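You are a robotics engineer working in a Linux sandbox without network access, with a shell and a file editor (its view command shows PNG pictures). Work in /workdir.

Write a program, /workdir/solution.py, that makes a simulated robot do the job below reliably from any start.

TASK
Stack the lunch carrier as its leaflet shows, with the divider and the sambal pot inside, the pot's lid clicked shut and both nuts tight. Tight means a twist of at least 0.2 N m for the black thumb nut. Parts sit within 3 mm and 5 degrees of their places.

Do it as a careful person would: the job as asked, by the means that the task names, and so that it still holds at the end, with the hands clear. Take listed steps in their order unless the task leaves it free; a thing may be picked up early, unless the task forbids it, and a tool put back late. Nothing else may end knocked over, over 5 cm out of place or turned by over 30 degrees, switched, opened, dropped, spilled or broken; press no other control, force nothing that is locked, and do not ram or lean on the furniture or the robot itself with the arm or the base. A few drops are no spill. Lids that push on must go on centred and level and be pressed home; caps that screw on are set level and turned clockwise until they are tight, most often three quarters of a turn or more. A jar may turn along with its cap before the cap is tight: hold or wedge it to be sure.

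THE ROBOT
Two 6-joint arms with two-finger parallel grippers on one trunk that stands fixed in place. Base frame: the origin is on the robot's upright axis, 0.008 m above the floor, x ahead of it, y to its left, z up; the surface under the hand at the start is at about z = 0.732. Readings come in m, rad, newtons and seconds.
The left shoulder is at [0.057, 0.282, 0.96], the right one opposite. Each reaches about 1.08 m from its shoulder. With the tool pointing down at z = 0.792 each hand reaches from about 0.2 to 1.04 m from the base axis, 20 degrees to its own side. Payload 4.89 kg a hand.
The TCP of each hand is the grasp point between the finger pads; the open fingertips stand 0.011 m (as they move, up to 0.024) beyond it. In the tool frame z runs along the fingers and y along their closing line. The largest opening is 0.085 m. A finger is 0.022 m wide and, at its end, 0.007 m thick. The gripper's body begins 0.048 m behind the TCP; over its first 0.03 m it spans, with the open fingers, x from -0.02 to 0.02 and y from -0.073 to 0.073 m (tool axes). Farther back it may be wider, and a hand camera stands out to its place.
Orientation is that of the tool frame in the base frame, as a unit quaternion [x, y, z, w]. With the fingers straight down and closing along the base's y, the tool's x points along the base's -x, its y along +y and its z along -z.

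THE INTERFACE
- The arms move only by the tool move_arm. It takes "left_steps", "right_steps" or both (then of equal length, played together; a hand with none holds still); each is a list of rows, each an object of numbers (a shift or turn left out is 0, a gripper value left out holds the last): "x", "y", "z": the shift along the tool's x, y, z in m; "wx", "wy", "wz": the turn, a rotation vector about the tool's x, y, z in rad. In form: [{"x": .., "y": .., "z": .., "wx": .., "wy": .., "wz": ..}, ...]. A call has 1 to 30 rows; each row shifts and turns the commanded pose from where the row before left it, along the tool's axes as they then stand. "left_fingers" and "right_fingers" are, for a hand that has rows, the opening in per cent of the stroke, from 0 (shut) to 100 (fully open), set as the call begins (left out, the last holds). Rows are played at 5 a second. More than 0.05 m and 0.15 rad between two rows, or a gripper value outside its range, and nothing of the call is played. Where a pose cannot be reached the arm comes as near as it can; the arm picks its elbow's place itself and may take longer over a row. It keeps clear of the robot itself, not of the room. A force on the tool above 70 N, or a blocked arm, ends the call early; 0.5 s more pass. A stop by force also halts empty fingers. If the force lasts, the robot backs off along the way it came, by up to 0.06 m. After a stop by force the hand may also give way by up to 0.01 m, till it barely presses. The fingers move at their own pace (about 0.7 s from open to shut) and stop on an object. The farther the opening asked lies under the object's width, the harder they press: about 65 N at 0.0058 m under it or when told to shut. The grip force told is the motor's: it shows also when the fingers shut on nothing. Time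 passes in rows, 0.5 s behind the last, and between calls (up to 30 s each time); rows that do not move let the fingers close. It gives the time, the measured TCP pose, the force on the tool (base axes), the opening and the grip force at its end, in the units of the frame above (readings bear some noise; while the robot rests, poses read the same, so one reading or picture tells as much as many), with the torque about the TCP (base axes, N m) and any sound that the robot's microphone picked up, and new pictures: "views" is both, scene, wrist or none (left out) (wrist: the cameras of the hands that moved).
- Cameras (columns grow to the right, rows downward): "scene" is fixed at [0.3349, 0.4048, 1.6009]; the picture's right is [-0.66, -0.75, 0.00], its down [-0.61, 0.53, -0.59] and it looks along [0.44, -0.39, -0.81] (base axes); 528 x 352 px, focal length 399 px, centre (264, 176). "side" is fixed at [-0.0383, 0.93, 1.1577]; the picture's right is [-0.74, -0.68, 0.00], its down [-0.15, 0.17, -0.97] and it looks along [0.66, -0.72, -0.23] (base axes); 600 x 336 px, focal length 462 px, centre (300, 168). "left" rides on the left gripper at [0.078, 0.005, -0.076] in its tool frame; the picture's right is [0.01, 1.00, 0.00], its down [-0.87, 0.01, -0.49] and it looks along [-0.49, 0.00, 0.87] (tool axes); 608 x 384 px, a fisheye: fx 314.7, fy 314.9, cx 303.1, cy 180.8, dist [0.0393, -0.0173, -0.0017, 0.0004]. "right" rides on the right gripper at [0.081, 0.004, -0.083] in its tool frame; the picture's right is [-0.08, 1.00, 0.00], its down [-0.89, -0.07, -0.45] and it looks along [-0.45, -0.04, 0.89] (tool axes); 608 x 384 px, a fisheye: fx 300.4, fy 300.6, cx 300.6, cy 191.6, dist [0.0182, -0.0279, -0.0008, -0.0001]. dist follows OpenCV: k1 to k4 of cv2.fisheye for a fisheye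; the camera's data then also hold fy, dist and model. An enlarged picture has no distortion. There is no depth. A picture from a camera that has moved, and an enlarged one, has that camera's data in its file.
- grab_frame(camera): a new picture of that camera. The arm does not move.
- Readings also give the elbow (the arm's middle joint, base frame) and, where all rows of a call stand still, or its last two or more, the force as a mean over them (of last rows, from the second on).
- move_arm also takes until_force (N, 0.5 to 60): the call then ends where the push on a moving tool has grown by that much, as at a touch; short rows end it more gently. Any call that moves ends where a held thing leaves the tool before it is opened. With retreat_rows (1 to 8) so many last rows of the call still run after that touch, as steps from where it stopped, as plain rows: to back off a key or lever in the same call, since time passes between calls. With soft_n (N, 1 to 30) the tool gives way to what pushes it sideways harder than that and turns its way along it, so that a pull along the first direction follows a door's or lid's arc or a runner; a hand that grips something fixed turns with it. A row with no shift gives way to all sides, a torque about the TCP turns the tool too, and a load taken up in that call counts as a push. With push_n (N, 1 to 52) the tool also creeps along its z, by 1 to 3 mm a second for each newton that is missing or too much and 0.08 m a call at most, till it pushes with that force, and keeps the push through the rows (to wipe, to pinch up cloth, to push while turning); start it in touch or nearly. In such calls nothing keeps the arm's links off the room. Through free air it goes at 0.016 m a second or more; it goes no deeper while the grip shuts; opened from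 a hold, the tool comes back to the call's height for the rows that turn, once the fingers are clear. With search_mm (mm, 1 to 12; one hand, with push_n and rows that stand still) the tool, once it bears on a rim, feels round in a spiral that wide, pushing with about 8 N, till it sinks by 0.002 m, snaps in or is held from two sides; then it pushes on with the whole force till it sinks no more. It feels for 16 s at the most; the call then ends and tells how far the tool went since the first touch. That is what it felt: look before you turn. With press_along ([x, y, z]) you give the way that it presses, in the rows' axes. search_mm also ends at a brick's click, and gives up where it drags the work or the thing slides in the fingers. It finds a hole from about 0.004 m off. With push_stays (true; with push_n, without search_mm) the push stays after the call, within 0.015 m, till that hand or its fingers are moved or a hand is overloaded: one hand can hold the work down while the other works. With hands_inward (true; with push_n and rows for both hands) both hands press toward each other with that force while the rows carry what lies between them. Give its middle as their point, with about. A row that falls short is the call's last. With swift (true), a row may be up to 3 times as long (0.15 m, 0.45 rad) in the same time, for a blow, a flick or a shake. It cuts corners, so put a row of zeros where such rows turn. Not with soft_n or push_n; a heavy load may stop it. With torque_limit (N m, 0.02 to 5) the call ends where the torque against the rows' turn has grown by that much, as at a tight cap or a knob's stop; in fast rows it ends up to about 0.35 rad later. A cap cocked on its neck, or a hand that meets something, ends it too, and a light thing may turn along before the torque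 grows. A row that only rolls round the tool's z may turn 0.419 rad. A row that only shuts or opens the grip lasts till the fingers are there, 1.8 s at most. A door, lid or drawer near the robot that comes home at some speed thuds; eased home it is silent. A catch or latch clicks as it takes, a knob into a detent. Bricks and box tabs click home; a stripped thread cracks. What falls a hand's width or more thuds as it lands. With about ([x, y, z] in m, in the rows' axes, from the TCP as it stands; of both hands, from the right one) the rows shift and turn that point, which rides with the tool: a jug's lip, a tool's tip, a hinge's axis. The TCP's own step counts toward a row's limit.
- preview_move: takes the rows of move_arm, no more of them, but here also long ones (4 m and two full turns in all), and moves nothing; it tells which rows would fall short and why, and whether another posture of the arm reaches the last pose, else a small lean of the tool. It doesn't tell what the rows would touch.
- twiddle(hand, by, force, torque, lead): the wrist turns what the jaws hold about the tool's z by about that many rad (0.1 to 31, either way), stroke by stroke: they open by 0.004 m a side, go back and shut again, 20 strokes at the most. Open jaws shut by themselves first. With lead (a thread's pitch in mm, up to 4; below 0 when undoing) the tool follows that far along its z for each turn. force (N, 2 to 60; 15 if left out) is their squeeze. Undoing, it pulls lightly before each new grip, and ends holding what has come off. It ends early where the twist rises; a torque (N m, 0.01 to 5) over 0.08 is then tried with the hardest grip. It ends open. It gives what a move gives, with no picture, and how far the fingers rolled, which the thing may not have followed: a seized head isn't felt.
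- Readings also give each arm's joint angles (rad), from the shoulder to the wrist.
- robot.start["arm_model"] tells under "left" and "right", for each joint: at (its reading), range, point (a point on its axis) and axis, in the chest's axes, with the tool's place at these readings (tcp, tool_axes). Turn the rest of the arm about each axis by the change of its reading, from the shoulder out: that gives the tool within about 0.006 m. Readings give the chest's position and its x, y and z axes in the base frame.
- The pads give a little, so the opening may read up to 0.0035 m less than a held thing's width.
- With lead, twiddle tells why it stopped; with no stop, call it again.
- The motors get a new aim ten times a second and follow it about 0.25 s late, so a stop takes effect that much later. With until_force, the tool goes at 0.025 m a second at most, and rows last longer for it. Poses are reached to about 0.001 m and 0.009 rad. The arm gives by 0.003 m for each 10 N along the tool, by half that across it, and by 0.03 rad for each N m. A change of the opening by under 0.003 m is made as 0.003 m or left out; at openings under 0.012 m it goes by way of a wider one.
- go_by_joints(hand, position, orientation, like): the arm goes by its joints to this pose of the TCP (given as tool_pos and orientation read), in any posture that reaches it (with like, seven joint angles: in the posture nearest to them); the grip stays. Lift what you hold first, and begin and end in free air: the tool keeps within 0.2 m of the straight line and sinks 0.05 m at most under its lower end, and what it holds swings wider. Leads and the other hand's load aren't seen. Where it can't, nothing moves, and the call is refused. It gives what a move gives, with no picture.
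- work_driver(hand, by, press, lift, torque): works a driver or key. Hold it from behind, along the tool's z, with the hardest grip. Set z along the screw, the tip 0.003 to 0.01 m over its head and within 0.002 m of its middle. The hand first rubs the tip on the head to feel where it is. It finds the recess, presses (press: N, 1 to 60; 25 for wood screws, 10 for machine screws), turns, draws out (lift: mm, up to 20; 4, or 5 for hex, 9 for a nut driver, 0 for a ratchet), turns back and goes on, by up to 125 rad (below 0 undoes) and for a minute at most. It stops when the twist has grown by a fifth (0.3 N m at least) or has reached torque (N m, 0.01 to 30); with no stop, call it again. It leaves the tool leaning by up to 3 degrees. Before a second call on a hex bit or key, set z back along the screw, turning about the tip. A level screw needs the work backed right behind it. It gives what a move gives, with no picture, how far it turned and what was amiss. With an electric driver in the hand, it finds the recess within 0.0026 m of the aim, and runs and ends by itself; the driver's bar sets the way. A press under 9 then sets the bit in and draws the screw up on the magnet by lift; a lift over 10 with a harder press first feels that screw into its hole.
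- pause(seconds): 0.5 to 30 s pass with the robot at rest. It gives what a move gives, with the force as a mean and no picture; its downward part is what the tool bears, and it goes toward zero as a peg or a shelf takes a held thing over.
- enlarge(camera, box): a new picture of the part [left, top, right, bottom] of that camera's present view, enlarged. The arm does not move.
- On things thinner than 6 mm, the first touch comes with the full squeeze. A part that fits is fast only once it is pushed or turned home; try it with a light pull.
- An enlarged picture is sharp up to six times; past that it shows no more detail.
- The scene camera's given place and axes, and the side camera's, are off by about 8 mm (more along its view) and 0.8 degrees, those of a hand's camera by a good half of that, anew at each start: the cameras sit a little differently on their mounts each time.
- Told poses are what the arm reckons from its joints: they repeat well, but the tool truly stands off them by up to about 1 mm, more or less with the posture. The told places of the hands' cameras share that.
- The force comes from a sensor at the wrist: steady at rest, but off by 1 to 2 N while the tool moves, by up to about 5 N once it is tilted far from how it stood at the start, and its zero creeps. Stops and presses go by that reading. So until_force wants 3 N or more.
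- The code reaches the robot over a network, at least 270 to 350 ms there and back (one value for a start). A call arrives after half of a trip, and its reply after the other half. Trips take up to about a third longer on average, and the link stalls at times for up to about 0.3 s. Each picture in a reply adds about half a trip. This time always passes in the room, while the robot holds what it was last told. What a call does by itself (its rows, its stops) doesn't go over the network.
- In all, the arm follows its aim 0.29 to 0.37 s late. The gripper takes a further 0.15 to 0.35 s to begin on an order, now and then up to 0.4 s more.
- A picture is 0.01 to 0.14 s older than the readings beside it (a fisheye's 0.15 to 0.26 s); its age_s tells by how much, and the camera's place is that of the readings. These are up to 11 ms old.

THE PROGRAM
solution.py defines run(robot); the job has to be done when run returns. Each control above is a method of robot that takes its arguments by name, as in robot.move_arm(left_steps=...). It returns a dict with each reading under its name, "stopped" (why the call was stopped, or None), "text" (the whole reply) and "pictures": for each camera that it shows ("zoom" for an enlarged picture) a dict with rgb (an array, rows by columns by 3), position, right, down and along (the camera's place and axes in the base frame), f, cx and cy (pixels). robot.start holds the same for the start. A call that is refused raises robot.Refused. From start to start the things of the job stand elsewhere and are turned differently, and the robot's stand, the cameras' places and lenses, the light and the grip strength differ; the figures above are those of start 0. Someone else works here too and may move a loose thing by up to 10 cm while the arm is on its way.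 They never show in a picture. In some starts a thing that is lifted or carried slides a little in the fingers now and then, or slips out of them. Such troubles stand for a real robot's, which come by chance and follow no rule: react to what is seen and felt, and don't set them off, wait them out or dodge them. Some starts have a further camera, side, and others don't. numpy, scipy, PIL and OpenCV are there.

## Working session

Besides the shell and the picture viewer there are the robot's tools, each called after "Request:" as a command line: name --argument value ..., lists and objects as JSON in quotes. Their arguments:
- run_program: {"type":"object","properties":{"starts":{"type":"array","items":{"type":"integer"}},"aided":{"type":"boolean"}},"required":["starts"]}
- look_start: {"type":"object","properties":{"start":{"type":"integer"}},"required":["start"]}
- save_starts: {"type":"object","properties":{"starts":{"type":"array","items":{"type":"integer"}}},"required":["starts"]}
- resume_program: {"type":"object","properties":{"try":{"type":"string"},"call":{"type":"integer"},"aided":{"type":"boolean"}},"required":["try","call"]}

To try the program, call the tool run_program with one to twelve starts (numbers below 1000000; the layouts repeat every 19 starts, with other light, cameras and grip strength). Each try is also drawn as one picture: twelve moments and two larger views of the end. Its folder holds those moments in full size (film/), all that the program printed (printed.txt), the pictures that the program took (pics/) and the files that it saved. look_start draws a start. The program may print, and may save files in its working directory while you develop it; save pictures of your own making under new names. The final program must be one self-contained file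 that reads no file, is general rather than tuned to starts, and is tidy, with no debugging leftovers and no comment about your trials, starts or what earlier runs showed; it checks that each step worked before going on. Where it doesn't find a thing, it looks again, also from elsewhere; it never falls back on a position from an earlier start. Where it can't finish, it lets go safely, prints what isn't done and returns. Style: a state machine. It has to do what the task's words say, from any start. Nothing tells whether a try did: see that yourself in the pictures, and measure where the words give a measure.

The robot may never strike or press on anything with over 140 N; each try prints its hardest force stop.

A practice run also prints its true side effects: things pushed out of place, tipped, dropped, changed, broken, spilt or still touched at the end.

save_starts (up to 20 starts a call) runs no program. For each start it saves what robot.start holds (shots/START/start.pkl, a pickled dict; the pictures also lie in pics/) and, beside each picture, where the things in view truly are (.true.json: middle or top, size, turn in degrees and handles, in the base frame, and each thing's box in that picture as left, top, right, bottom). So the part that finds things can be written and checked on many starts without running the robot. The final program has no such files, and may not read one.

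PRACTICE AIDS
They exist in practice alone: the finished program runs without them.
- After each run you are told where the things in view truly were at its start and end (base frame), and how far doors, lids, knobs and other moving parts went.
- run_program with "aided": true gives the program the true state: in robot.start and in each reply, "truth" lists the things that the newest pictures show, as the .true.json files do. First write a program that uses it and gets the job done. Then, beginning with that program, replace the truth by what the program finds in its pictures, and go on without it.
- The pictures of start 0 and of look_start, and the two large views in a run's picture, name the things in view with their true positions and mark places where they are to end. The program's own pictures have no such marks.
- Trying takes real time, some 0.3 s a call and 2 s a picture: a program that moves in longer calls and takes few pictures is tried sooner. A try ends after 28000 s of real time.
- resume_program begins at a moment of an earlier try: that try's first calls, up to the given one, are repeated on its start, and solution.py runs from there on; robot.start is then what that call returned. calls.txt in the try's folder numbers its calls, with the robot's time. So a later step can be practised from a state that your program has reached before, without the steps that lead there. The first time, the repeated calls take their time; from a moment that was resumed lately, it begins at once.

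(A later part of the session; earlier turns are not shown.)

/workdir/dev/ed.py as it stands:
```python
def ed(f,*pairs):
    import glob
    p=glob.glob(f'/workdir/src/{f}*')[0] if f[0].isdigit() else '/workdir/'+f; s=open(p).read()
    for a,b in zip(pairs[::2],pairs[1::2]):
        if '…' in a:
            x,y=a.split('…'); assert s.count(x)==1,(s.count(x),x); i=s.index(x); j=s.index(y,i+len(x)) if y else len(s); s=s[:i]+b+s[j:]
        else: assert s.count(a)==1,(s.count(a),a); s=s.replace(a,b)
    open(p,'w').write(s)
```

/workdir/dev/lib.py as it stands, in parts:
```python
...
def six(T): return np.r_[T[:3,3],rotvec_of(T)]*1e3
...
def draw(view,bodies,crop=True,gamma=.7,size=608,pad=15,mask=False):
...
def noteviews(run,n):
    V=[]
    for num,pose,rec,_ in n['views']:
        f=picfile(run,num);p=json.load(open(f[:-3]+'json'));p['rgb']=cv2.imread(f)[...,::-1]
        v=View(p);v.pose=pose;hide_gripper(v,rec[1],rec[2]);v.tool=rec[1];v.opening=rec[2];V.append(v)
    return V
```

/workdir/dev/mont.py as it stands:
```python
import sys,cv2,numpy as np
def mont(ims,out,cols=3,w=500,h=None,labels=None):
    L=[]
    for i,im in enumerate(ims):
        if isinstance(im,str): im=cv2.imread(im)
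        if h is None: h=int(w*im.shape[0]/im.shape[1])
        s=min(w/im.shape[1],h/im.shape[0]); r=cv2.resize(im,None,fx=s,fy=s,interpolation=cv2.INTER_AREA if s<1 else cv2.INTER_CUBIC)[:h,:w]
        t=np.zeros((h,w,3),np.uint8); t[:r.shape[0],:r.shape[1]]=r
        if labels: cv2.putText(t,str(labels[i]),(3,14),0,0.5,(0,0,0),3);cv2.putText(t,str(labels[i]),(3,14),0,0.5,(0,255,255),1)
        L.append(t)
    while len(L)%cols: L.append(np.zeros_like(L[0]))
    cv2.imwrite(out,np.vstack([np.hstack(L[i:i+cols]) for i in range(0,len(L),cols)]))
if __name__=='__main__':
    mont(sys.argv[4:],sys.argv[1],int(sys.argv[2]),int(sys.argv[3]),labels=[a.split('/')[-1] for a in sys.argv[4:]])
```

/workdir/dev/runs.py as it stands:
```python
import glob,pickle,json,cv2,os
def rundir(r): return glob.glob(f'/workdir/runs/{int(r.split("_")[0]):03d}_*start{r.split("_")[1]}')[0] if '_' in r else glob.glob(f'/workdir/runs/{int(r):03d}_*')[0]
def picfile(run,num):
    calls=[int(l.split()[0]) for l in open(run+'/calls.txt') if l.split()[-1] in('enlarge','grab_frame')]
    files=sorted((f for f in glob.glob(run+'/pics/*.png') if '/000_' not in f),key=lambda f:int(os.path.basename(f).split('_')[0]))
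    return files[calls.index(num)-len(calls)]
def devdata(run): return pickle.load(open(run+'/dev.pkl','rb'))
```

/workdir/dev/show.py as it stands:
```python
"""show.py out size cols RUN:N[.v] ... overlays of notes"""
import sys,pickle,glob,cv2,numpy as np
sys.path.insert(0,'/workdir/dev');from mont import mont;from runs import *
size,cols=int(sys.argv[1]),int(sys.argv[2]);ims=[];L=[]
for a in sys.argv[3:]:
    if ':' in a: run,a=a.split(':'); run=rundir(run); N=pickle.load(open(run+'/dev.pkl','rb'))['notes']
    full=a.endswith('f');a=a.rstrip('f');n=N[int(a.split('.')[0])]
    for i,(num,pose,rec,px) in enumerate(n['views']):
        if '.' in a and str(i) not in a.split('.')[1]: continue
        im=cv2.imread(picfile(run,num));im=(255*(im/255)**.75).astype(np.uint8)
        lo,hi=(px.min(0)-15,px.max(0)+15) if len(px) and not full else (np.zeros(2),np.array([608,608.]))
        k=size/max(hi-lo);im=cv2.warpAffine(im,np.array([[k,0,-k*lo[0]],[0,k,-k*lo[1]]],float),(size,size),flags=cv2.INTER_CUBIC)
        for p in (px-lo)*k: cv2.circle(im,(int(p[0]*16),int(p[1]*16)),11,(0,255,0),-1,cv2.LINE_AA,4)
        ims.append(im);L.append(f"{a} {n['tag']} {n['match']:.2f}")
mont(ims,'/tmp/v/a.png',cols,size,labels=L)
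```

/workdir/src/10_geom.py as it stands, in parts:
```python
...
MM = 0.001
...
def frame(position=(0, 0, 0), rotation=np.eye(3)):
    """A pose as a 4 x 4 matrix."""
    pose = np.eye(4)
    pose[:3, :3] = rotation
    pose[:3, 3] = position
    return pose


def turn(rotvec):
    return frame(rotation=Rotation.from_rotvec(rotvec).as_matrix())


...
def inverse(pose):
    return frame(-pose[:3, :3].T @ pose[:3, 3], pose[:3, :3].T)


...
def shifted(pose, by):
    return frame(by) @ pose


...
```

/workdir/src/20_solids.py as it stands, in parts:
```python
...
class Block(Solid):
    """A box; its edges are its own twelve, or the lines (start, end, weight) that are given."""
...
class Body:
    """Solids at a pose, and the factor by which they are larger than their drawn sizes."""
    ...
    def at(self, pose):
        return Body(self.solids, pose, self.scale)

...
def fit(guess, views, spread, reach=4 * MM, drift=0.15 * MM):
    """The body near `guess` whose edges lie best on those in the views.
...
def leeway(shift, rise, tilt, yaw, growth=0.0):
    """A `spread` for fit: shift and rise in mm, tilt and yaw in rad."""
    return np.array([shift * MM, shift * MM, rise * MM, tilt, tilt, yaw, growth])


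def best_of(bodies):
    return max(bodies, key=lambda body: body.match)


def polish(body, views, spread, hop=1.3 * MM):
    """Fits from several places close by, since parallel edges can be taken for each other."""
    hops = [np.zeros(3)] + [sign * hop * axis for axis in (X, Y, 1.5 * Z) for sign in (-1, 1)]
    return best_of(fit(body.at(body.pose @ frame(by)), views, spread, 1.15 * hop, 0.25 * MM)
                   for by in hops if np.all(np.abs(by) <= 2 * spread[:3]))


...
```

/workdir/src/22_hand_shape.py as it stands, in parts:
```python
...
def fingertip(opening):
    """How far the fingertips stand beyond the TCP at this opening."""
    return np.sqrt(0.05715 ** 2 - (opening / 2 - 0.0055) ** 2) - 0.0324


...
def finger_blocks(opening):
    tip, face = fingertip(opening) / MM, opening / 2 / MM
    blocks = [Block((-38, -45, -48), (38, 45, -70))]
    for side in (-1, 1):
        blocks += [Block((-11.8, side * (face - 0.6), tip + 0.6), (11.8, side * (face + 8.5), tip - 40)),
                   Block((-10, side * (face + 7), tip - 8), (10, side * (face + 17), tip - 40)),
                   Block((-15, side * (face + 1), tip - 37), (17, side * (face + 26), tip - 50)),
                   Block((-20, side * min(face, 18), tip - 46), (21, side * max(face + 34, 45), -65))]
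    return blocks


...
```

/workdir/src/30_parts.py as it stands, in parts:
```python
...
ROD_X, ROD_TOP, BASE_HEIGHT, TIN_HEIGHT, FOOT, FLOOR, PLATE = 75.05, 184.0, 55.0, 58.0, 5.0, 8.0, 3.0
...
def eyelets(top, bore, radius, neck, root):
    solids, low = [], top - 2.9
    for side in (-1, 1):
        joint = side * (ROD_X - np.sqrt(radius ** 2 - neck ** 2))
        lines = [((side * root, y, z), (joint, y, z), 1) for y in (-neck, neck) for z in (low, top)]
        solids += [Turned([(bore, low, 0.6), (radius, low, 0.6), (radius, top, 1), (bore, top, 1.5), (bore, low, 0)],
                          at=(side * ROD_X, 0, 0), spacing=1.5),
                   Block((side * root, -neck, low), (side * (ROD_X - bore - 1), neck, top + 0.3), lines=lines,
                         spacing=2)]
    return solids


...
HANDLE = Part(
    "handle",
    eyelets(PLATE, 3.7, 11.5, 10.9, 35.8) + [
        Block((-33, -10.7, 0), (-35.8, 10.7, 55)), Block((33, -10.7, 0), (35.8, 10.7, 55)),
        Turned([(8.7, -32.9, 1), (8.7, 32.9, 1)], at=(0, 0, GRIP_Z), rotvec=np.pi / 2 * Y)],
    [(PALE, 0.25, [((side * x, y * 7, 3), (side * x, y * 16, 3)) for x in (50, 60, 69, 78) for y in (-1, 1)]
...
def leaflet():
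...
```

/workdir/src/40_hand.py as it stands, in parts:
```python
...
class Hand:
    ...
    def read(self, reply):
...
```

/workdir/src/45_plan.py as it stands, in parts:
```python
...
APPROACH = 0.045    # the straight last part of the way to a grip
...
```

```bash
cd /workdir && . dev/env && for s in 0 11 3 8; do echo "== $s"; W=190 dev/lg 14 $s 'PICK thumb' 'SCREW' 'N[0-9]+ |insert|until' ; done; for s in 0 8; do W=190 dev/lg 14 $s 'ALIGN handle' 'CHECK handle' 'N[0-9]+ |insert|until' ; done
```

```text
== 0
[325 614s] N96 near m 0.83 [729.15 -376.87 734.07] yaw -0.00 tilt 0.00 cost=0.02 moved=[-0.18 -0.27 0.11]
[326 617s] . {right: 9 until_force: 4.0} [728.5 -376.6 762.6] F[0.3 0.9 1.0] T[-0.12 0.06 -0.02] o40.5 g0.0 
[329 621s] N97 load m 0.78 [729.15 -376.44 778.74] yaw -0.02 tilt 0.03 d=[-0.22 0.22 0.63 -0.4 0.46 0.33]
[333 629s] N98 stack m 0.63 [781.4 53.11 733.43] yaw 17.56 tilt 0.00 
[334 629s] N99 load m 0.69 [802.78 -13.33 1004.87] yaw 17.93 tilt 0.55 d=[0.05 0.06 -0.13 -3.59 -0.29 0.04]
[337 636s] N100 load m 0.84 [712.85 30.39 921.03] yaw 17.34 tilt 0.26 d=[0.04 -0.03 0.03 -1.75 3.11 -0.02]
[337 636s] N101 host m 0.79 [781.16 53.13 734.31] yaw 17.54 tilt 0.00 moved=[-0.24 0.01 0.87]
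[337 636s] N102 host1 m 0.91 [781.33 53.33 734.31] yaw 17.54 tilt 0.00 moved=[0.17 0.21 0.]
[338 639s] before insert [0.29 0.46 -0.8 4.53 -2.31 8.25]
[339 641s] . {right: 14 until_force: 4.0} [711.8 31.7 938.6] F[0.4 0.8 1.2] T[-0.13 0.11 -0.02] o26.5 g64.9 {stopped: "stopped in row 6 (right hand): s line as far along as the tool got" sto
[339 641s] inserted True 15.94
[340 641s] N103 seated m 0.00 [712.7 32. 909.44] yaw 17.81 tilt 0.29 
[345 649s] N104 stack m 0.64 [781.54 53.1 733.49] yaw 17.56 tilt 0.00 
[346 649s] N105 load m 0.73 [853.07 -80.6 961.31] yaw 17.34 tilt 0.43 d=[-0.11 0.34 0.03 -0.06 -4.43 0.04]
[349 657s] N106 load m 0.84 [712.77 31.35 921.28] yaw 17.92 tilt 0.47 d=[0.34 -0.17 -0.17 3.5 1.82 -0.03]
[349 657s] N107 host m 0.77 [781.32 53.16 734.24] yaw 17.54 tilt 0.00 moved=[-0.23 0.07 0.75]
[349 657s] N108 host1 m 0.91 [781.51 53.51 734.24] yaw 17.53 tilt 0.00 moved=[0.2 0.35 0.]
[350 660s] before insert [0.12 -0.95 0.1 -0.28 -0.65 0.04]
[351 663s] . {right: 14 until_force: 4.0} [712. 31.5 930.1] F[0.0 0.4 1.4] T[-0.06 0.03 -0.02] o26.5 g64.9 {stopped: "stopped in row 10 (right hand): s line as far along as the tool got" sto
[351 663s] inserted True 7.28
[352 663s] N109 seated m 0.00 [712.62 31.75 901.08] yaw 17.93 tilt 0.04 
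== 11
[274 527s] N84 near m 0.85 [712.74 -347.13 748.36] yaw 0.04 tilt 0.00 cost=0.18 moved=[-0.84 -0.04 -0.04]
[275 530s] . {right: 10 until_force: 4.0} [711. -346.7 778.5] F[0.4 0.2 -0.3] T[-0.05 0.04 -0.01] o42.8 g0.0 
[278 535s] N85 load m 0.87 [712.61 -346.62 792.36] yaw 0.04 tilt 0.22 d=[-0.31 0.61 0.76 1.44 1.7 -0.42]
[282 542s] N86 stack m 0.55 [830.92 -30.65 747.71] yaw 129.84 tilt 0.00 
[283 542s] N87 load m 0.85 [817.1 -55.33 1049.43] yaw -40.43 tilt 0.12 d=[0.01 -0.28 0.34 -3.62 -4.35 0.58]
[286 549s] N88 load m 0.78 [880.95 -90.76 950.84] yaw -40.32 tilt 0.40 d=[0.02 0.11 -0.11 5.82 1.55 -0.85]
[286 549s] N89 host m 0.68 [830.03 -30.46 747.82] yaw 129.98 tilt 0.00 moved=[-0.89 0.19 0.1]
[286 549s] N90 host1 m 0.80 [830. -30.41 747.82] yaw 129.98 tilt 0.00 moved=[-0.03 0.05 0.]
[287 552s] before insert [0.18 0.13 0.17 -0.39 4.63 -1.42]
[288 554s] . {right: 15 until_force: 4.0} [878.7 -88.4 968.8] F[-0.4 0.6 -0.4] T[-0.03 0.08 -0.03] o26.6 g61.0 {stopped: "stopped in row 7 (right hand): s line as far along as the tool got" 
[288 554s] inserted True 15.91
[289 554s] N91 seated m 0.00 [880.32 -89.78 937.72] yaw -40.41 tilt 0.27 
[294 563s] N92 stack m 0.55 [830.91 -30.55 747.86] yaw 129.87 tilt 0.00 
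[295 563s] N93 load m 0.83 [748.53 -145.11 991.3] yaw -40.31 tilt 0.36 d=[0.29 0.36 -0.11 -2.75 1.73 -0.92]
[298 570s] N94 load m 0.70 [881.48 -91.1 951.03] yaw -40.35 tilt 0.24 d=[-0.4 -0.58 0.24 -1.04 -2.83 0.17]
[298 570s] N95 host m 0.71 [829.73 -29.91 748.62] yaw 129.77 tilt 0.00 moved=[-1.18 0.64 0.76]
[298 570s] N96 host1 m 0.81 [829.64 -29.79 748.62] yaw 129.77 tilt 0.00 moved=[-0.09 0.12 0.]
[299 573s] before insert [-0.25 -0.81 0.46 -5.61 4.52 -0.4]
[300 576s] . {right: 15 until_force: 4.0} [877.6 -88.2 959.5] F[0.9 0.1 1.0] T[-0.04 0.03 -0.03] o26.6 g62.0 {stopped: "stopped in row 11 (right hand): s line as far along as the tool got" s
[300 576s] inserted True 6.08
[301 576s] N97 seated m 0.00 [879.23 -89.88 928.32] yaw -40.35 tilt 0.13 
== 3
[270 516s] N83 near m 0.82 [586.13 -262.52 746.18] yaw 0.03 tilt 0.00 cost=0.07 moved=[-0. -0.12 -0.13]
[271 520s] . {right: 10 until_force: 4.0} [586.3 -262.6 775.4] F[0.2 -0.6 0.4] T[0.13 -0.01 0.01] o42.0 g0.0 
[274 524s] N84 load m 0.67 [585.76 -262.08 790.64] yaw 0.03 tilt 0.17 d=[0.28 0.44 0.54 -0.21 2.93 0.]
[278 532s] N85 stack m 0.59 [695.38 30.54 736.06] yaw 119.54 tilt 0.00 
[279 532s] N86 load m 0.84 [738.41 75.95 1008.35] yaw -40.70 tilt 0.44 d=[-0.41 -0.18 0.39 3.55 -2.28 0.08]
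[282 539s] N87 load m 0.76 [732. -34.62 932.15] yaw -40.34 tilt 0.37 d=[-0.39 -0.32 -0.5 -4.09 4.15 0.09]
[282 539s] N88 host m 0.66 [695. 30.22 735.85] yaw 119.20 tilt 0.00 moved=[-0.39 -0.32 -0.21]
[282 539s] N89 host1 m 0.78 [695.22 29.89 735.85] yaw 119.20 tilt 0.00 moved=[0.22 -0.33 0.]
[283 542s] before insert [0.2 0.34 0.02 -0.14 1.22 -0.04]
[284 545s] . {right: 14 until_force: 4.0} [731.4 -35.5 938.7] F[0.2 -0.8 1.1] T[0.13 0.01 0.02] o26.4 g86.4 {stopped: "stopped in row 11 (right hand): s line as far along as the tool got" st
[284 545s] inserted True 6.30
[285 545s] N90 seated m 0.00 [731.59 -35.67 908.95] yaw -40.34 tilt 0.18 
== 8
[267 491s] N83 near m 0.84 [679.99 -273.42 754.93] yaw -0.00 tilt 0.00 cost=0.03 moved=[-0.32 0.11 0.13]
[268 495s] . {right: 9 until_force: 4.0} [680.4 -273.6 783.5] F[0.7 0.1 -0.1] T[-0.01 0.09 0.0] o40.5 g0.1 
[271 499s] N84 load m 0.69 [679.66 -273.62 799.14] yaw -0.00 tilt 0.38 d=[0.08 0.09 0.49 6.34 1.66 -0.03]
[275 506s] N85 stack m 0.55 [727.27 29.71 745.24] yaw 25.35 tilt 0.00 
[276 506s] N86 load m 0.81 [713.21 83.18 1009.11] yaw 25.54 tilt 0.59 d=[-0.19 -0.23 0.23 -5.77 0.4 0.05]
[279 514s] N87 load m 0.85 [663.18 -0.83 931.16] yaw 25.08 tilt 0.14 d=[-0.13 0.18 -0.25 -1.85 -1.63 -0.25]
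[279 514s] N88 host m 0.82 [726.59 29.73 745.27] yaw 25.29 tilt 0.00 moved=[-0.68 0.02 0.03]
[279 514s] N89 host1 m 0.77 [728.4 30.76 745.27] yaw 25.29 tilt 0.00 moved=[1.81 1.04 0.]
[280 516s] before insert [-0.01 -0.13 -0.02 -6.41 -2.95 -0.02]
[281 519s] . {right: 14 until_force: 4.0} [662.2 -0.7 937.3] F[0.5 -0.5 0.0] T[0.05 0.03 -0.02] o25.5 g51.6 {stopped: "stopped in row 10 (right hand): s line as far along as the tool got" st
[281 519s] inserted True 5.28
[282 519s] N90 seated m 0.00 [662.08 -0.33 908.26] yaw 25.08 tilt 0.14 
[294 556s] N82 load m 0.79 [803.29 -22.01 980.41] yaw -162.06 tilt 0.16 d=[0.04 -0.1 -0.74 2.01 -2.03 0.58]
[297 563s] N83 load m 0.85 [781.41 54.01 922.98] yaw -161.84 tilt 0.51 d=[1.02 0.67 -1.05 -5.36 -10.52 -3.92]
[297 563s] N84 host m 0.80 [781.17 53.14 734.38] yaw 17.67 tilt 0.00 moved=[-0.16 0.06 0.55]
[297 563s] N85 host1 m 0.73 [781.31 53.96 734.38] yaw 17.65 tilt 0.00 moved=[0.13 0.82 0.]
[298 566s] before insert [0.64 -0.38 -0.03 -8.04 5.61 -1.28]
[299 570s] . {right: 15 until_force: 4.0} [782.7 53.6 949.2] F[0.0 0.9 1.7] T[-0.07 -0.15 0.0] o17.2 g64.5 {stopped: "stopped in row 14 (right hand): s line as far along as the tool got" sto
[299 570s] inserted True 3.55
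[300 570s] N86 seated m 0.00 [781.92 53.79 894.78] yaw -162.40 tilt 0.36 
[305 578s] N87 stack m 0.65 [781.21 53.18 734.07] yaw 17.68 tilt 0.00 
[306 578s] N88 load m 0.77 [847.28 -77.59 928.83] yaw -162.54 tilt 0.46 d=[-0.71 -0.46 1.05 0.84 12.34 4.43]
[309 585s] N89 load m 0.85 [782.16 53.49 922.66] yaw -161.85 tilt 0.64 d=[0.44 0.46 -0.83 1.39 -10.68 -4.1]
[309 585s] N90 host m 0.81 [781.13 53.12 734.71] yaw 17.71 tilt 0.00 moved=[-0.09 -0.06 0.64]
[309 585s] N91 host1 m 0.62 [781.3 53.66 734.71] yaw 17.70 tilt 0.00 moved=[0.17 0.54 -0.]
[310 588s] before insert [-0.38 -0.61 -0.18 -0.2 1.04 -2.22]
[311 591s] . {right: 15 until_force: 4.0} [782.2 52.7 949.] F[-0.4 0.9 2.5] T[-0.1 -0.16 -0.01] o17.2 g64.7 {stopped: "stopped in row 14 (right hand): s line as far along as the tool got" st
[311 591s] inserted True 2.77
[312 591s] N92 seated m 0.00 [781.51 52.94 894.37] yaw -162.42 tilt 0.17 
[248 456s] N75 load m 0.75 [698.54 129.62 965.63] yaw -154.27 tilt 1.21 d=[0.93 -0.04 -2.08 -4.29 -18.39 -6.98]
[251 463s] N76 load m 0.75 [726.58 29.11 929.49] yaw -154.87 tilt 0.14 d=[0.22 0.11 -0.24 1.43 -0.2 2.45]
[251 463s] N77 host m 0.72 [726.6 29.67 744.87] yaw 25.39 tilt 0.00 moved=[-0.17 0.09 0.22]
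[251 463s] N78 host1 m 0.71 [726.67 29.53 744.87] yaw 25.40 tilt 0.00 moved=[0.06 -0.14 -0.]
[252 466s] before insert [-0.26 -0.87 0.02 -6.87 -3.22 -4.72]
[253 470s] . {right: 15 until_force: 4.0} [728.3 30.1 957.6] F[0.1 -0.1 -1.1] T[0.0 0.0 0.01] o16.8 g50.7 {stopped: "stopped in row 14 (right hand): s line as far along as the tool got" stop
[253 470s] inserted True 2.92
[254 470s] N79 seated m 0.00 [726.86 29.41 902.79] yaw -154.40 tilt 0.08 
```

```bash
cd /workdir && . dev/env && cat > /tmp/t1.py <<'E'
from runs import *
import numpy as np
np.set_printoptions(precision=1,suppress=True)
for s in (0,3,8,11,18):
    D=devdata(rundir(f'14_{s}'))
    for n in D['notes']:
        if n['tag']=='check' and n['step']==0:
            T={t['name']:t for t in D['truth'][n['call']]}
            g,d=T['green tin'],T['blue divider']
            print(s,(np.array(d['centre'])-g['centre'])*1e3,d['foot_top_z'],g['foot_top_z'],d['yaw'],g['yaw'],d['tilt'])
E
python /tmp/t1.py; python dev/show.py 400 4 14_0:16 14_8:13 14_11:13 14_18:13
```

```text
0 [  0.   0. -64.] [0.736, 0.777] [0.732, 0.909] 18.0 -162.0 0
3 [  0.   0. -67.] [0.739, 0.782] [0.735, 0.919] 119.0 -61.0 0
8 [ -1.   2. -63.] [0.748, 0.789] [0.745, 0.919] 25.0 25.0 0
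11 [  0.   1. -69.] [0.751, 0.795] [0.746, 0.938] 129.0 -51.0 0
18 [  0.  -2. -71.] [0.744, 0.789] [0.739, 0.935] -162.0 -163.0 0
```

View /tmp/v/a.png

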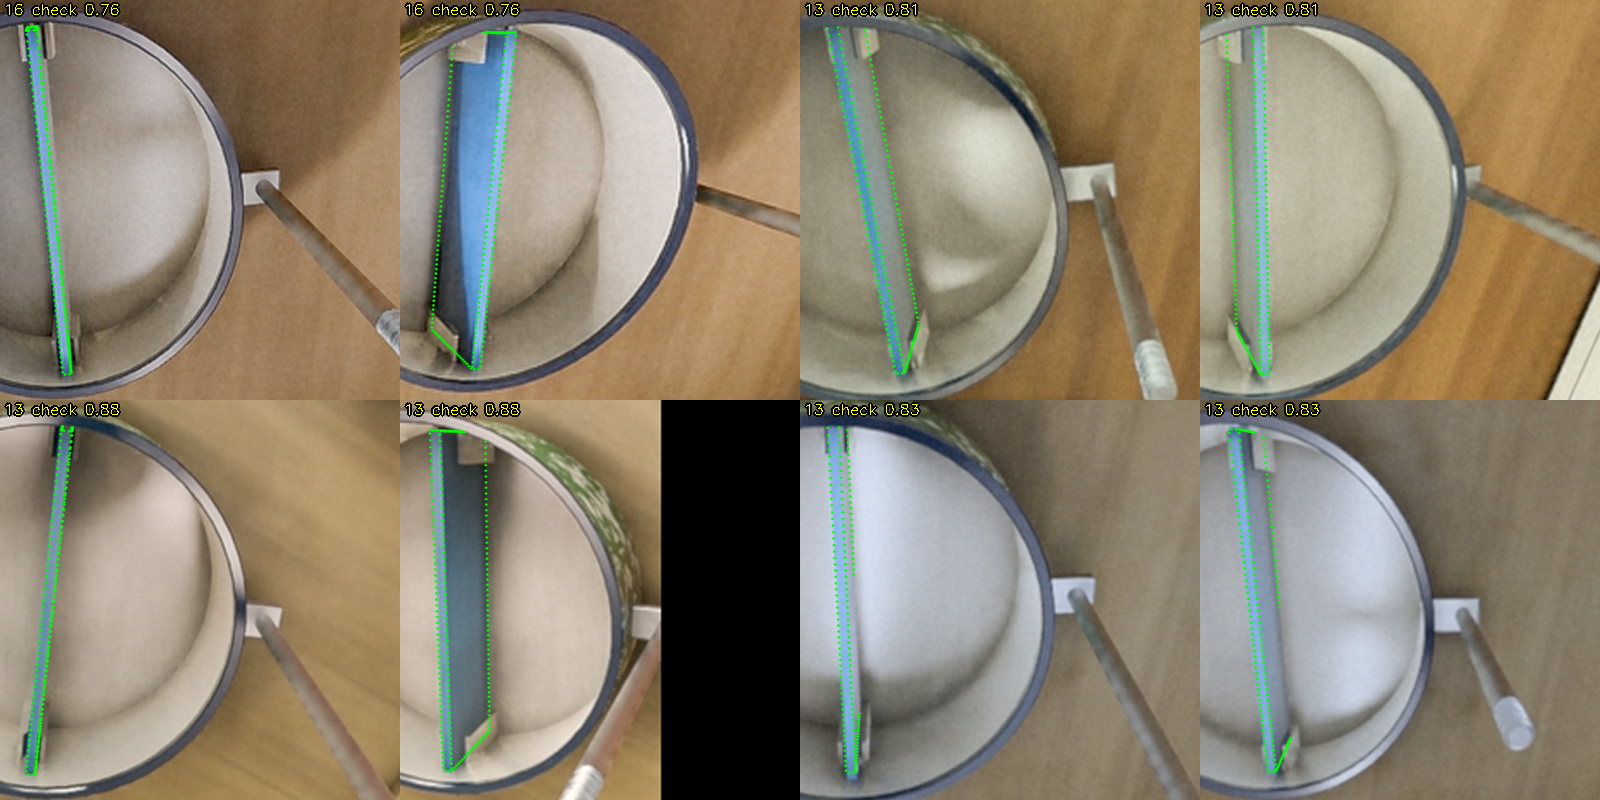

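```bash
cd /workdir && . dev/env && for s in 0 3 8 11; do echo == $s; W=150 dev/lg 14 $s 'PICK handle' 'CHECK handle' 'N[0-9]+ load|inserted' ; done; for s in 0 8 18; do echo == $s;  W=150 dev/lg 14 $s 'PICK yellow' 'CHECK yellow' 'N[0-9]+ load|inserted'; W=150 dev/lg 14 $s 'PICK red' 'CHECK red' 'N[0-9]+ load|inserted'; done;  W=170 dev/lg 14 0 'FIND_PART orange' 'INSPECT' 'N[0-9]+ '; python dev/show.py 520 3 14_0:81f 82f 83f 14_8:73f 75f 76f
```

```text
== 0
[289 549s] N80 load m 0.75 [861.06 -190.24 789.67] yaw 122.91 tilt 0.81 d=[0.23 0.65 -0.34 9.68 -10.22 1.22]
[294 556s] N82 load m 0.79 [803.29 -22.01 980.41] yaw -162.06 tilt 0.16 d=[0.04 -0.1 -0.74 2.01 -2.03 0.58]
[297 563s] N83 load m 0.85 [781.41 54.01 922.98] yaw -161.84 tilt 0.51 d=[1.02 0.67 -1.05 -5.36 -10.52 -3.92]
[299 570s] inserted True 3.55
[306 578s] N88 load m 0.77 [847.28 -77.59 928.83] yaw -162.54 tilt 0.46 d=[-0.71 -0.46 1.05 0.84 12.34 4.43]
[309 585s] N89 load m 0.85 [782.16 53.49 922.66] yaw -161.85 tilt 0.64 d=[0.44 0.46 -0.83 1.39 -10.68 -4.1]
[311 591s] inserted True 2.77
== 3
[246 471s] N73 load m 0.71 [631.16 -205.46 791.63] yaw 87.09 tilt 0.92 d=[0.54 1.08 -0.13 15.57 -4.05 -4.65]
[251 480s] N75 load m 0.70 [780.06 51.46 942.1] yaw -61.06 tilt 0.20 d=[-0.27 -0.63 0.53 1.7 3.74 5.28]
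[254 487s] N76 load m 0.74 [696.32 30.18 931.51] yaw -61.25 tilt 0.57 d=[-0.05 0.79 -0.21 6.56 0. 3.24]
[256 494s] inserted True -0.06
== 8
[243 448s] N73 load m 0.76 [668.13 -167.55 799.96] yaw 101.89 tilt 0.72 d=[0.37 0.38 0.47 12.56 -0.53 3.05]
[248 456s] N75 load m 0.75 [698.54 129.62 965.63] yaw -154.27 tilt 1.21 d=[0.93 -0.04 -2.08 -4.29 -18.39 -6.98]
[251 463s] N76 load m 0.75 [726.58 29.11 929.49] yaw -154.87 tilt 0.14 d=[0.22 0.11 -0.24 1.43 -0.2 2.45]
[253 470s] inserted True 2.92
== 11
[250 483s] N74 load m 0.74 [831.94 -254.53 804.2] yaw 111.61 tilt 0.51 d=[0.39 -0.57 -0.01 -7.82 -3.39 3.12]
[255 490s] N76 load m 0.73 [818.18 -71.5 1019.04] yaw 129.92 tilt 0.11 d=[-0. -0.38 -0.05 -4.06 -0.5 -1.42]
[258 497s] N77 load m 0.73 [830.8 -29.43 950.72] yaw 129.23 tilt 0.15 d=[0.14 0.28 0.2 4.63 -1.83 0.56]
[260 504s] inserted True -0.42
== 0
[105 207s] N19 load m 0.75 [631.33 246.15 783.66] yaw 39.54 tilt 2.40 d=[-0.47 0.31 -0.37 31.18 -7.59 -8.89]
[110 214s] N21 load m 0.71 [768.54 99.99 937.18] yaw 17.81 tilt 0.48 d=[-0.17 -0.08 -0.18 5.76 -1.2 1.41]
[113 219s] N22 load m 0.71 [781.51 52.93 881.75] yaw 17.78 tilt 0.11 d=[0.01 -0.39 0.18 -0.57 3.3 0.45]
[115 229s] inserted True -0.83
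[228 436s] N56 load m 0.79 [845.03 268.8 785.13] yaw 63.15 tilt 2.42 d=[0.05 0.27 -0.74 35.67 0.6 4.19]
[233 442s] N58 load m 0.76 [753.61 154.84 940.06] yaw 17.96 tilt 0.35 d=[0.11 0.04 0.33 4.67 -0.41 -1.36]
[236 448s] N59 load m 0.78 [781.52 53.33 884.55] yaw 17.53 tilt 0.59 d=[0.57 -0.44 -2.57 -8.14 3.47 5.71]
[237 448s] N60 load m 0.77 [781.53 53.31 884.49] yaw 17.53 tilt 0.59 d=[0.02 -0.03 0.06 -0.08 -0.13 0.06]
[240 454s] N61 load m 0.77 [782.1 52.8 881.14] yaw 18.01 tilt 0.48 d=[-0.4 0.44 -0.08 0.12 -2.38 1.3]
[242 462s] inserted True -2.02
== 8
[85 163s] N16 load m 0.69 [706.89 327.54 797.12] yaw 172.31 tilt 2.90 d=[-0.07 0.32 -0.55 39.93 -8.09 -3.74]
[90 170s] N18 load m 0.67 [713.8 83.29 952.42] yaw -154.72 tilt 0.10 d=[-0.02 0.77 0.33 1.62 -0.45 2.18]
[93 175s] N19 load m 0.69 [728.42 29.45 892.13] yaw -155.26 tilt 0.04 d=[0.03 -0.57 0.02 -2.08 1.54 1.15]
[95 185s] inserted True -1.18
[186 342s] N51 load m 0.76 [507.9 281.53 796.77] yaw 134.13 tilt 2.87 d=[-0.28 -0.16 -0.54 39.81 -3.05 4.19]
[191 349s] N53 load m 0.74 [688.15 136.63 944.04] yaw -154.31 tilt 0.12 d=[0.22 0.23 0.12 4.93 -0.1 1.7]
[194 356s] N54 load m 0.76 [726.53 29.39 890.62] yaw -154.80 tilt 0.10 d=[0.04 -0.42 0.43 -4.14 3.39 -1.51]
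[196 363s] inserted True -2.60
== 18
[85 167s] N16 load m 0.67 [777.51 330.23 790.73] yaw 153.62 tilt 3.23 d=[-0.32 -0.03 -1.53 -43.63 5.81 -1.5]
[90 176s] N18 load m 0.67 [841.38 -89.37 899.05] yaw -161.90 tilt 0.53 d=[0.42 0.31 0.28 7.43 -4.22 -2.91]
[93 183s] N19 load m 0.66 [813.38 59.29 904.36] yaw -162.39 tilt 0.12 d=[-0.32 -0.21 0.01 -1.93 1.64 2.14]
[96 194s] inserted False -4.66
[159 305s] N39 part m 0.92 [811.38 -225.28 743.6] yaw 0.04 tilt 0.00 likeness=0.92
[161 308s] N40 near m 0.07 [811.38 -226.09 743.6] yaw 0.04 tilt 0.00 cost=0.42 moved=[-0. -0.8 0.01]
[174 333s] N41 part m 0.94 [832.67 -203.82 743.55] yaw 0.03 tilt 0.00 likeness=0.93
[176 337s] N42 near m 0.87 [832.54 -204.14 743.4] yaw 0.03 tilt 0.00 cost=0.50 moved=[-0.13 -0.32 -0.15]
[181 346s] N43 load m 0.90 [831.88 -203.56 787.77] yaw 0.04 tilt 0.33 d=[0.08 0.72 0.11 -5.02 6.52 0.56]
```

View /tmp/v/a.png

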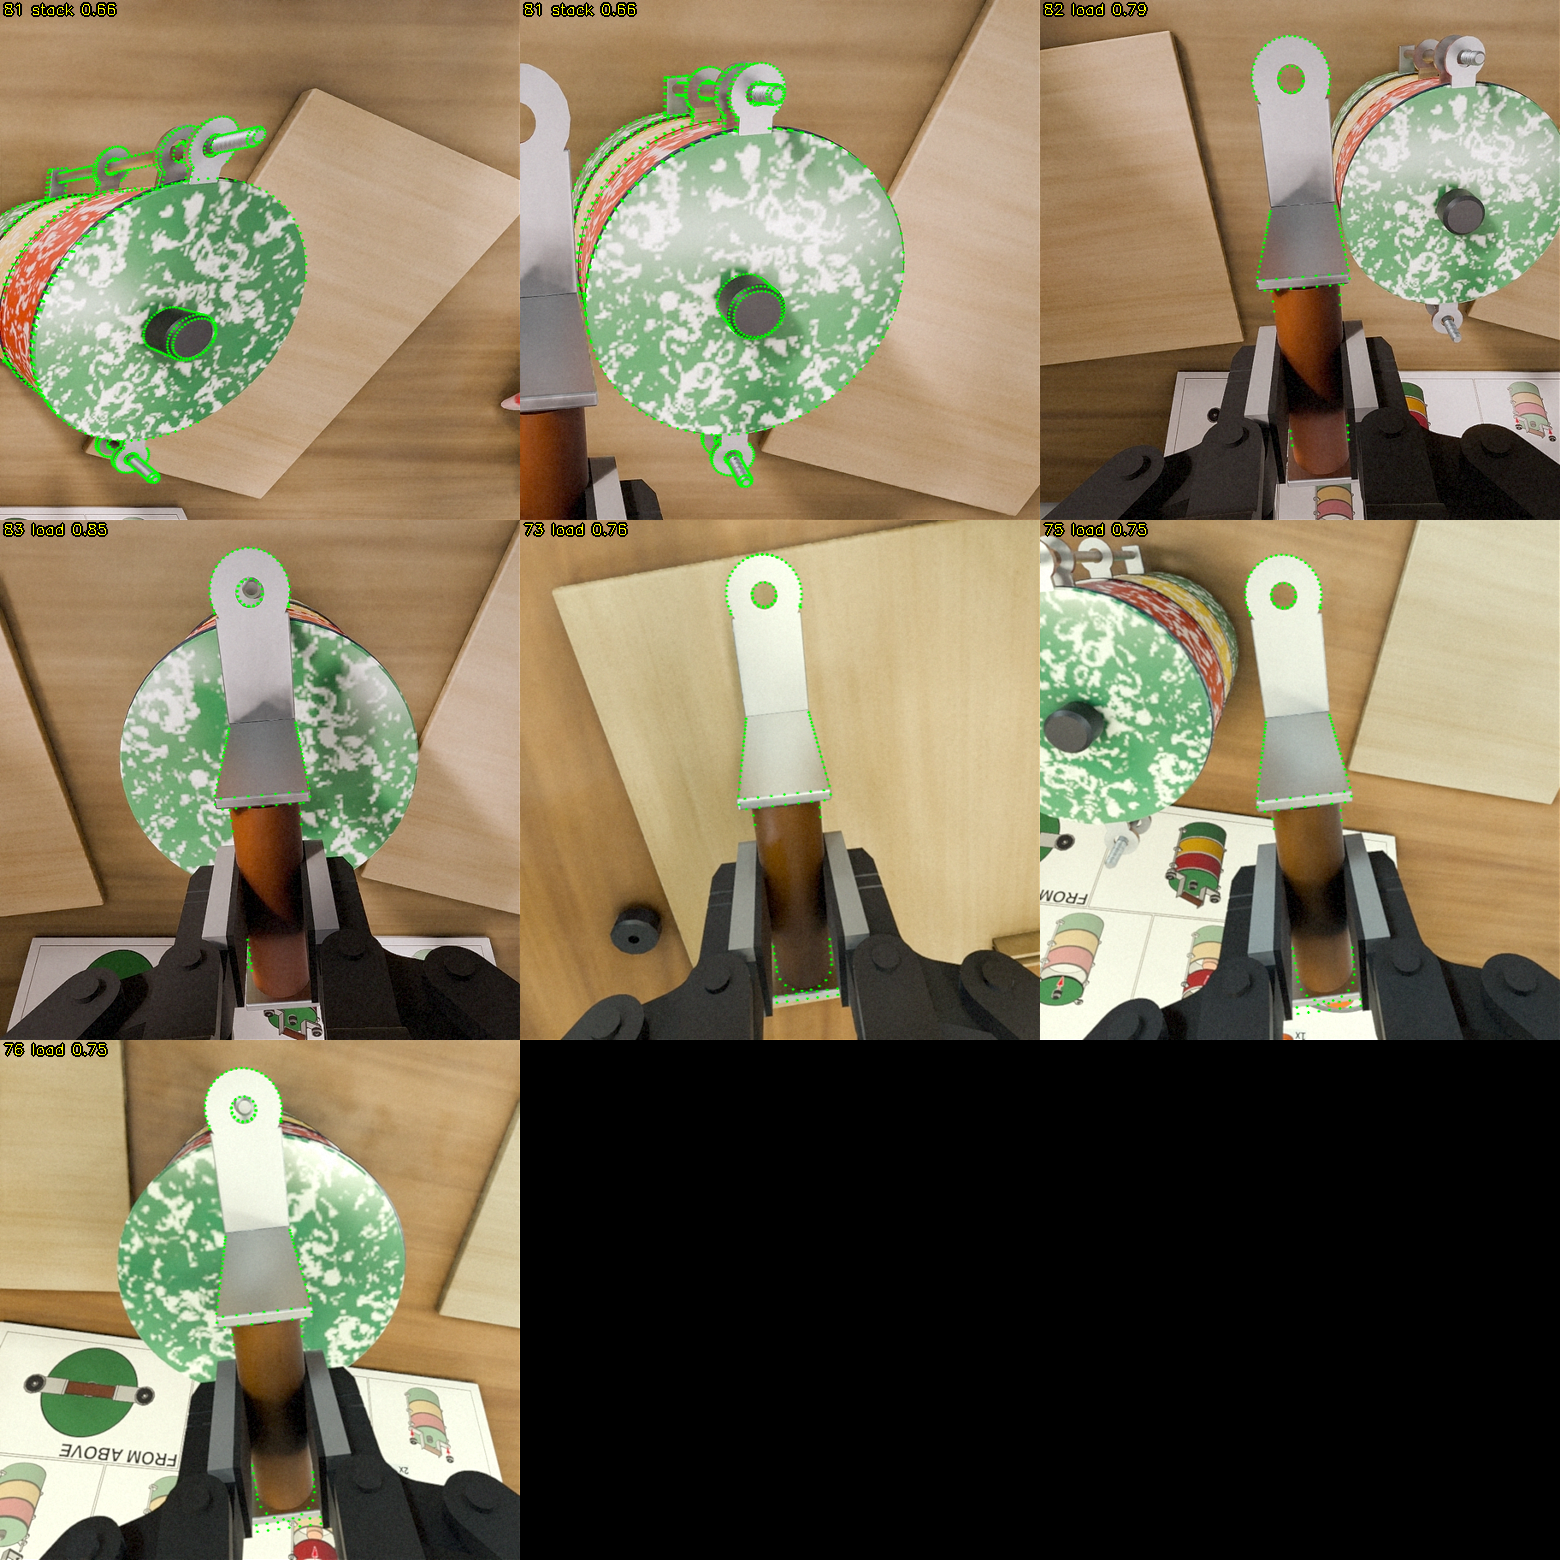

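```bash
cd /workdir && . dev/env && cat > dev/t_load.py <<'E'
"""t_load.py RUN_START... : replay in-hand fits; prints the pose in the tool relative to the first one"""
exec(open('/workdir/dev/lib.py').read())
S=leaflet()
for a in sys.argv[1:]:
    run=rundir(a);N=devdata(run)['notes'];cur=None
    for i,n in enumerate(N):
        if n['tag']=='near': cur=None
        if n['tag']!='load' or n['step']==0: continue
        part=S[n['step']].part;V=noteviews(run,n);tool=V[0].tool
        if cur is None:
            near=N[i-1];cur=inverse(shifted(tool,-APPROACH*Z))@near['pose'];first=None;print(f'\n{a} {part.name:10}',end='')
        held=in_fingers(part,Body(part.solids,tool@cur,n['scale']),tool,V[0].opening,V)
        cur=inverse(tool)@held.pose
        if first is None: first=cur;d=six(inverse(n['pose'])@held.pose)
        else: d=six(inverse(first)@cur)
        print(f' |{i} {held.match:.2f}',' '.join(f'{x:.1f}' for x in d[:3]),' '.join(f'{x:.0f}' for x in d[3:]),end='')
E
python - <<'E'
from ed import ed
ed('30','Block((side * root, -neck, low), (side * (ROD_X - bore - 1), neck, top + 0.3), lines=lines,\n                         spacing=2)]','Block((side * root, 0.3 - neck, low), (side * (ROD_X - bore - 1), neck - 0.3, top + 0.3),\n                         lines=lines, spacing=2)]')
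ed('22','Block((-38, -45, -48), (38, 45, -70))','Block((-22, -45, -48), (22, 45, -70))')
open('/workdir/src/35_find.py','a').write('''

def in_fingers(part, before, tool, opening, views):
    """Measures a held part, which may have slid down or swung between the pads since it lay like `before`."""
    pads = tool @ frame((fingertip(opening) - part.depth * MM * before.scale) * Z)
    slides = [frame(by * MM * Z) for by in (0, 5, 10)] + [turn(by * Y) for by in (-0.24, -0.12, 0.12, 0.24)]
    slid = best_of(fit(before.at(pads @ slide @ inverse(pads) @ before.pose), views, leeway(3, 3, 0.06, 0.04))
                   for slide in slides)
    slid = polish(slid, views, leeway(1.5, 1.5, 0.03, 0.02))
    steady = fit(before, views, leeway(0.4, 0.2, 0.005, 0.005), 1.5 * MM)
    return slid if slid.match > steady.match + 0.04 else steady
''')
E
nproc; for s in 0 3 8 11 18; do python dev/t_load.py 14_$s > /tmp/o$s.txt & done; wait; cat /tmp/o{0,3,8,11,18}.txt
```

```text
1

14_0 yellow tin |19 0.75 0.0 -0.0 0.0 -0 -0 -0 |21 0.71 0.3 -0.3 -0.2 -4 -0 -1 |22 0.71 0.3 -0.5 -0.3 -4 0 -2
14_0 sambal pot |30 0.73 -0.1 -0.1 0.5 -1 -1 1 |32 0.84 0.3 -0.1 -0.3 -0 1 0 |33 0.88 0.4 -0.1 -0.3 0 0 0
14_0 orange lid |43 0.87 0.0 -0.1 0.3 -1 -1 -0 |45 0.94 0.2 -0.0 -0.2 -1 1 0 |46 0.93 0.3 0.1 -0.4 -4 1 0
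14_0 red tin    |56 0.78 0.0 0.0 0.0 0 -0 -0 |58 0.75 -0.1 -0.4 -0.3 -5 -0 0 |59 0.78 -0.6 -0.4 2.5 3 3 -4 |60 0.76 -0.6 -0.4 2.5 3 3 -4 |61 0.76 -0.2 -0.0 2.5 3 2 -6
14_0 green lid  |69 0.63 0.0 0.0 0.3 8 0 -0 |71 0.68 -0.2 -0.1 0.1 -3 5 -2 |72 0.68 -0.4 0.1 0.1 -6 3 -1
14_0 handle     |80 0.74 0.1 -0.1 -0.7 -2 -7 3 |82 0.75 -0.0 0.1 0.0 -1 -2 -1 |83 0.78 0.3 -0.4 -0.0 -1 -0 -4 |88 0.77 0.3 -0.2 0.2 -2 -2 -2 |89 0.78 0.2 -0.3 0.1 -1 0 -2
14_0 thumb nut  |97 0.78 -0.1 -0.1 0.3 -1 -0 0 |99 0.68 -0.0 0.1 -0.0 -0 0 0 |100 0.84 -0.1 0.2 -0.1 1 1 0 |105 0.73 0.0 0.5 -0.1 1 1 0 |106 0.83 -0.1 0.4 -0.1 1 1 0
14_3 yellow tin |16 0.67 0.0 -0.0 0.2 -0 -2 -1 |18 0.63 -0.3 0.2 -0.1 -1 2 0 |19 0.68 -0.3 0.1 -0.2 -0 3 -0
14_3 sambal pot |27 0.77 -0.2 -0.1 0.4 -0 0 -0 |29 0.68 -0.2 0.2 -0.2 2 1 -0 |30 0.85 0.0 0.3 -0.2 -0 1 0
14_3 orange lid |38 0.91 -0.1 0.1 0.3 1 1 0 |40 0.88 0.1 0.1 -0.2 0 1 -0 |41 0.92 0.1 0.0 -0.4 -0 2 -0
14_3 red tin    |51 0.69 0.1 -1.0 0.8 -7 -3 -3 |53 0.68 -0.5 -0.2 -0.3 -3 6 -1 |54 0.75 -0.6 -0.2 -0.4 -3 8 -1
14_3 green lid  |62 0.65 -0.1 0.1 0.1 14 -2 1 |64 0.66 -0.1 -0.3 0.1 -1 -1 2 |65 0.68 -0.1 -0.3 0.2 -4 -2 1
14_3 handle     |73 0.71 0.1 0.1 -0.2 7 2 1 |75 0.68 0.1 -0.6 1.7 -5 -13 -3 |76 0.74 0.1 -0.6 -0.0 -18 2 -11
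14_3 thumb nut  |84 0.66 -0.1 -0.1 0.3 -1 -2 0 |86 0.83 0.0 -0.1 -0.1 0 2 0 |87 0.75 0.6 -0.4 -0.1 1 4 -0
14_8 yellow tin |16 0.69 0.0 -0.0 -0.0 -0 -0 0 |18 0.66 -0.1 -0.4 -0.1 3 0 -2 |19 0.69 -0.1 -0.1 -0.2 1 -0 -4
14_8 sambal pot |27 0.76 -0.3 0.0 0.4 1 -0 2 |29 0.79 0.2 -0.0 -0.1 0 1 -0 |30 0.90 0.1 0.1 -0.3 1 1 -0
14_8 orange lid |38 0.91 -0.2 -0.1 0.5 -1 3 -1 |40 0.94 -0.0 -0.3 -0.1 -1 -0 0 |41 0.94 -0.0 -0.2 -0.1 -1 -1 0
14_8 red tin    |51 0.76 -0.0 0.0 0.0 0 0 0 |53 0.73 0.1 0.2 -0.2 5 0 -2 |54 0.75 0.3 0.5 -0.3 4 -0 -2
14_8 green lid  |62 0.69 0.1 0.2 -0.1 7 0 -0 |64 0.68 0.1 -0.3 0.1 -4 2 -0 |65 0.61 -0.3 0.1 -0.0 -8 0 4
14_8 handle     |73 0.76 -0.1 -0.3 0.3 -5 2 4 |75 0.75 -0.1 0.2 3.2 1 28 1 |76 0.72 0.1 0.1 3.3 2 28 -0
14_8 thumb nut  |84 0.67 -0.3 0.1 0.6 6 -1 -0 |86 0.80 -0.1 -0.2 -0.1 0 2 0 |87 0.85 0.2 0.0 -0.1 0 3 0
14_11 yellow tin |16 0.74 0.0 0.1 -0.0 1 -0 0 |18 0.63 0.1 -0.0 0.0 1 1 2 |19 0.69 0.0 0.1 -0.0 3 0 2
14_11 sambal pot |27 0.82 -0.1 0.1 0.4 -0 0 0 |29 0.81 -0.2 -0.1 0.1 -0 -0 -0 |30 0.86 -0.1 -0.4 0.1 1 -0 -0
14_11 orange lid |38 0.92 0.0 0.3 0.2 1 0 0 |40 0.86 0.1 -0.1 -0.1 -2 1 -0 |41 0.89 -0.2 -0.3 -0.3 -4 1 -0
14_11 red tin    |51 0.69 0.0 0.2 -0.2 2 -0 -0 |53 0.69 0.1 0.2 0.0 -1 0 1 |54 0.71 -0.1 0.1 0.3 2 -0 1
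14_11 green lid  |62 0.68 -0.1 0.0 0.1 11 -1 1 |64 0.62 -0.0 -0.1 -0.3 -0 0 0 |65 0.61 0.1 0.1 -0.2 -4 2 0
14_11 handle     |74 0.73 -0.0 0.1 -0.1 3 -1 -0 |76 0.72 0.0 0.2 0.1 -3 0 1 |77 0.72 -0.0 0.0 0.1 -5 3 1
14_11 thumb nut  |85 0.86 -0.5 -0.0 0.7 2 -0 -0 |87 0.82 -0.2 -0.2 -0.2 0 1 0 |88 0.77 -0.1 -0.1 -0.3 -0 2 0 |93 0.82 -0.2 0.2 -0.4 -1 2 0 |94 0.70 -0.0 -0.2 -0.5 -0 3 -0
14_18 yellow tin |16 0.66 -0.0 -0.1 0.0 -0 0 0 |18 0.67 0.1 0.1 0.1 6 3 2 |19 0.66 -0.1 0.2 0.0 6 2 1
14_18 sambal pot |27 0.83 0.0 -0.1 -0.1 -1 -1 1 |29 0.81 0.0 0.1 -0.2 -1 2 0 |30 0.84 -0.1 0.1 -0.2 -0 0 0
14_18 orange lid |38 0.93 0.1 -0.0 -0.1 -1 -2 -0 |40 0.94 0.2 -0.3 -0.1 0 2 0 |41 0.92 0.0 -0.1 -0.0 -0 0 0
```

```bash
cd /workdir && . dev/env && python - <<'E'
from ed import ed
ed('30','Block((-33, -10.7, 0), (-35.8, 10.7, 55)), Block((33, -10.7, 0), (35.8, 10.7, 55)),','Block((-33, -10.7, 0), (-35.8, 10.7, 55), spacing=1.2), Block((33, -10.7, 0), (35.8, 10.7, 55), spacing=1.2),')
ed('dev/t_load.py',"or n['step']==0:","or n['step']==0 or str(n['step']) not in os.environ.get('STEPS','12345678'):","S=leaflet()","S=leaflet();import os")
E
STEPS=6 python dev/t_load.py 14_0 14_3 14_8 14_11; cat dev/t_loc3.py | head -40
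```

```text
14_0 handle     |80 0.78 0.2 -0.1 -0.8 -2 -9 2 |82 0.80 -0.0 0.1 0.0 -0 -2 -1 |83 0.80 0.3 -0.4 0.0 -1 0 -3 |88 0.81 0.3 -0.2 0.3 -2 -1 -2 |89 0.79 0.2 -0.3 0.2 0 1 -3
14_3 handle     |73 0.75 -0.0 0.1 -0.1 4 2 0 |75 0.68 0.0 -0.4 -0.1 0 2 -1 |76 0.70 0.1 0.1 -0.1 -6 2 -1
14_8 handle     |73 0.79 -0.1 -0.3 0.2 -4 2 4 |75 0.76 0.1 0.2 2.0 0 16 1 |76 0.78 0.2 0.1 2.1 1 16 -0
14_11 handle     |74 0.78 0.0 0.1 -0.1 3 -0 -0 |76 0.74 0.1 0.1 0.1 -4 -0 1 |77 0.75 0.0 -0.0 0.0 -5 2 2import pickle,numpy as np
np.set_printoptions(precision=2,suppress=True,linewidth=200)
O={**pickle.load(open('/tmp/loc0.pkl','rb')),**pickle.load(open('/tmp/loc1.pkl','rb'))}
for n in dict.fromkeys(k[1] for k in O):
    A=np.array([[k[0],v[2],*v[3],v[4],v[5],v[6]*100,v[7]] for k,v in O.items() if k[1]==n])
    print(n,'med',np.median(A[:,1:],0),'sd',A[:,1:].std(0),'minmatch',A[:,1].min().round(2))
    for a in A:
        if np.abs(a[2:5]).max()>2.2 or abs(a[5])>1.5 or abs(a[6])>2: print('    ',a)
```

```bash
cd /workdir && . dev/env && cat > /tmp/t2.py <<'E'
exec(open('/workdir/dev/lib.py').read())
run=rundir('14_8');N=devdata(run)['notes'];ims=[]
V0=noteviews(run,N[73]);cur=inverse(V0[0].tool)@N[73]['pose']
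for i in (73,75,76):
    V=noteviews(run,N[i]);b=Body(HANDLE.solids,V[0].tool@cur,N[i]['scale'])
    im=draw(V[0],[b],size=1100,gamma=1.3)[:,:330];ims.append(im)
cv2.imwrite('/tmp/v/a.png',np.hstack(ims))
E
python /tmp/t2.py
```

```text
(no output)
```

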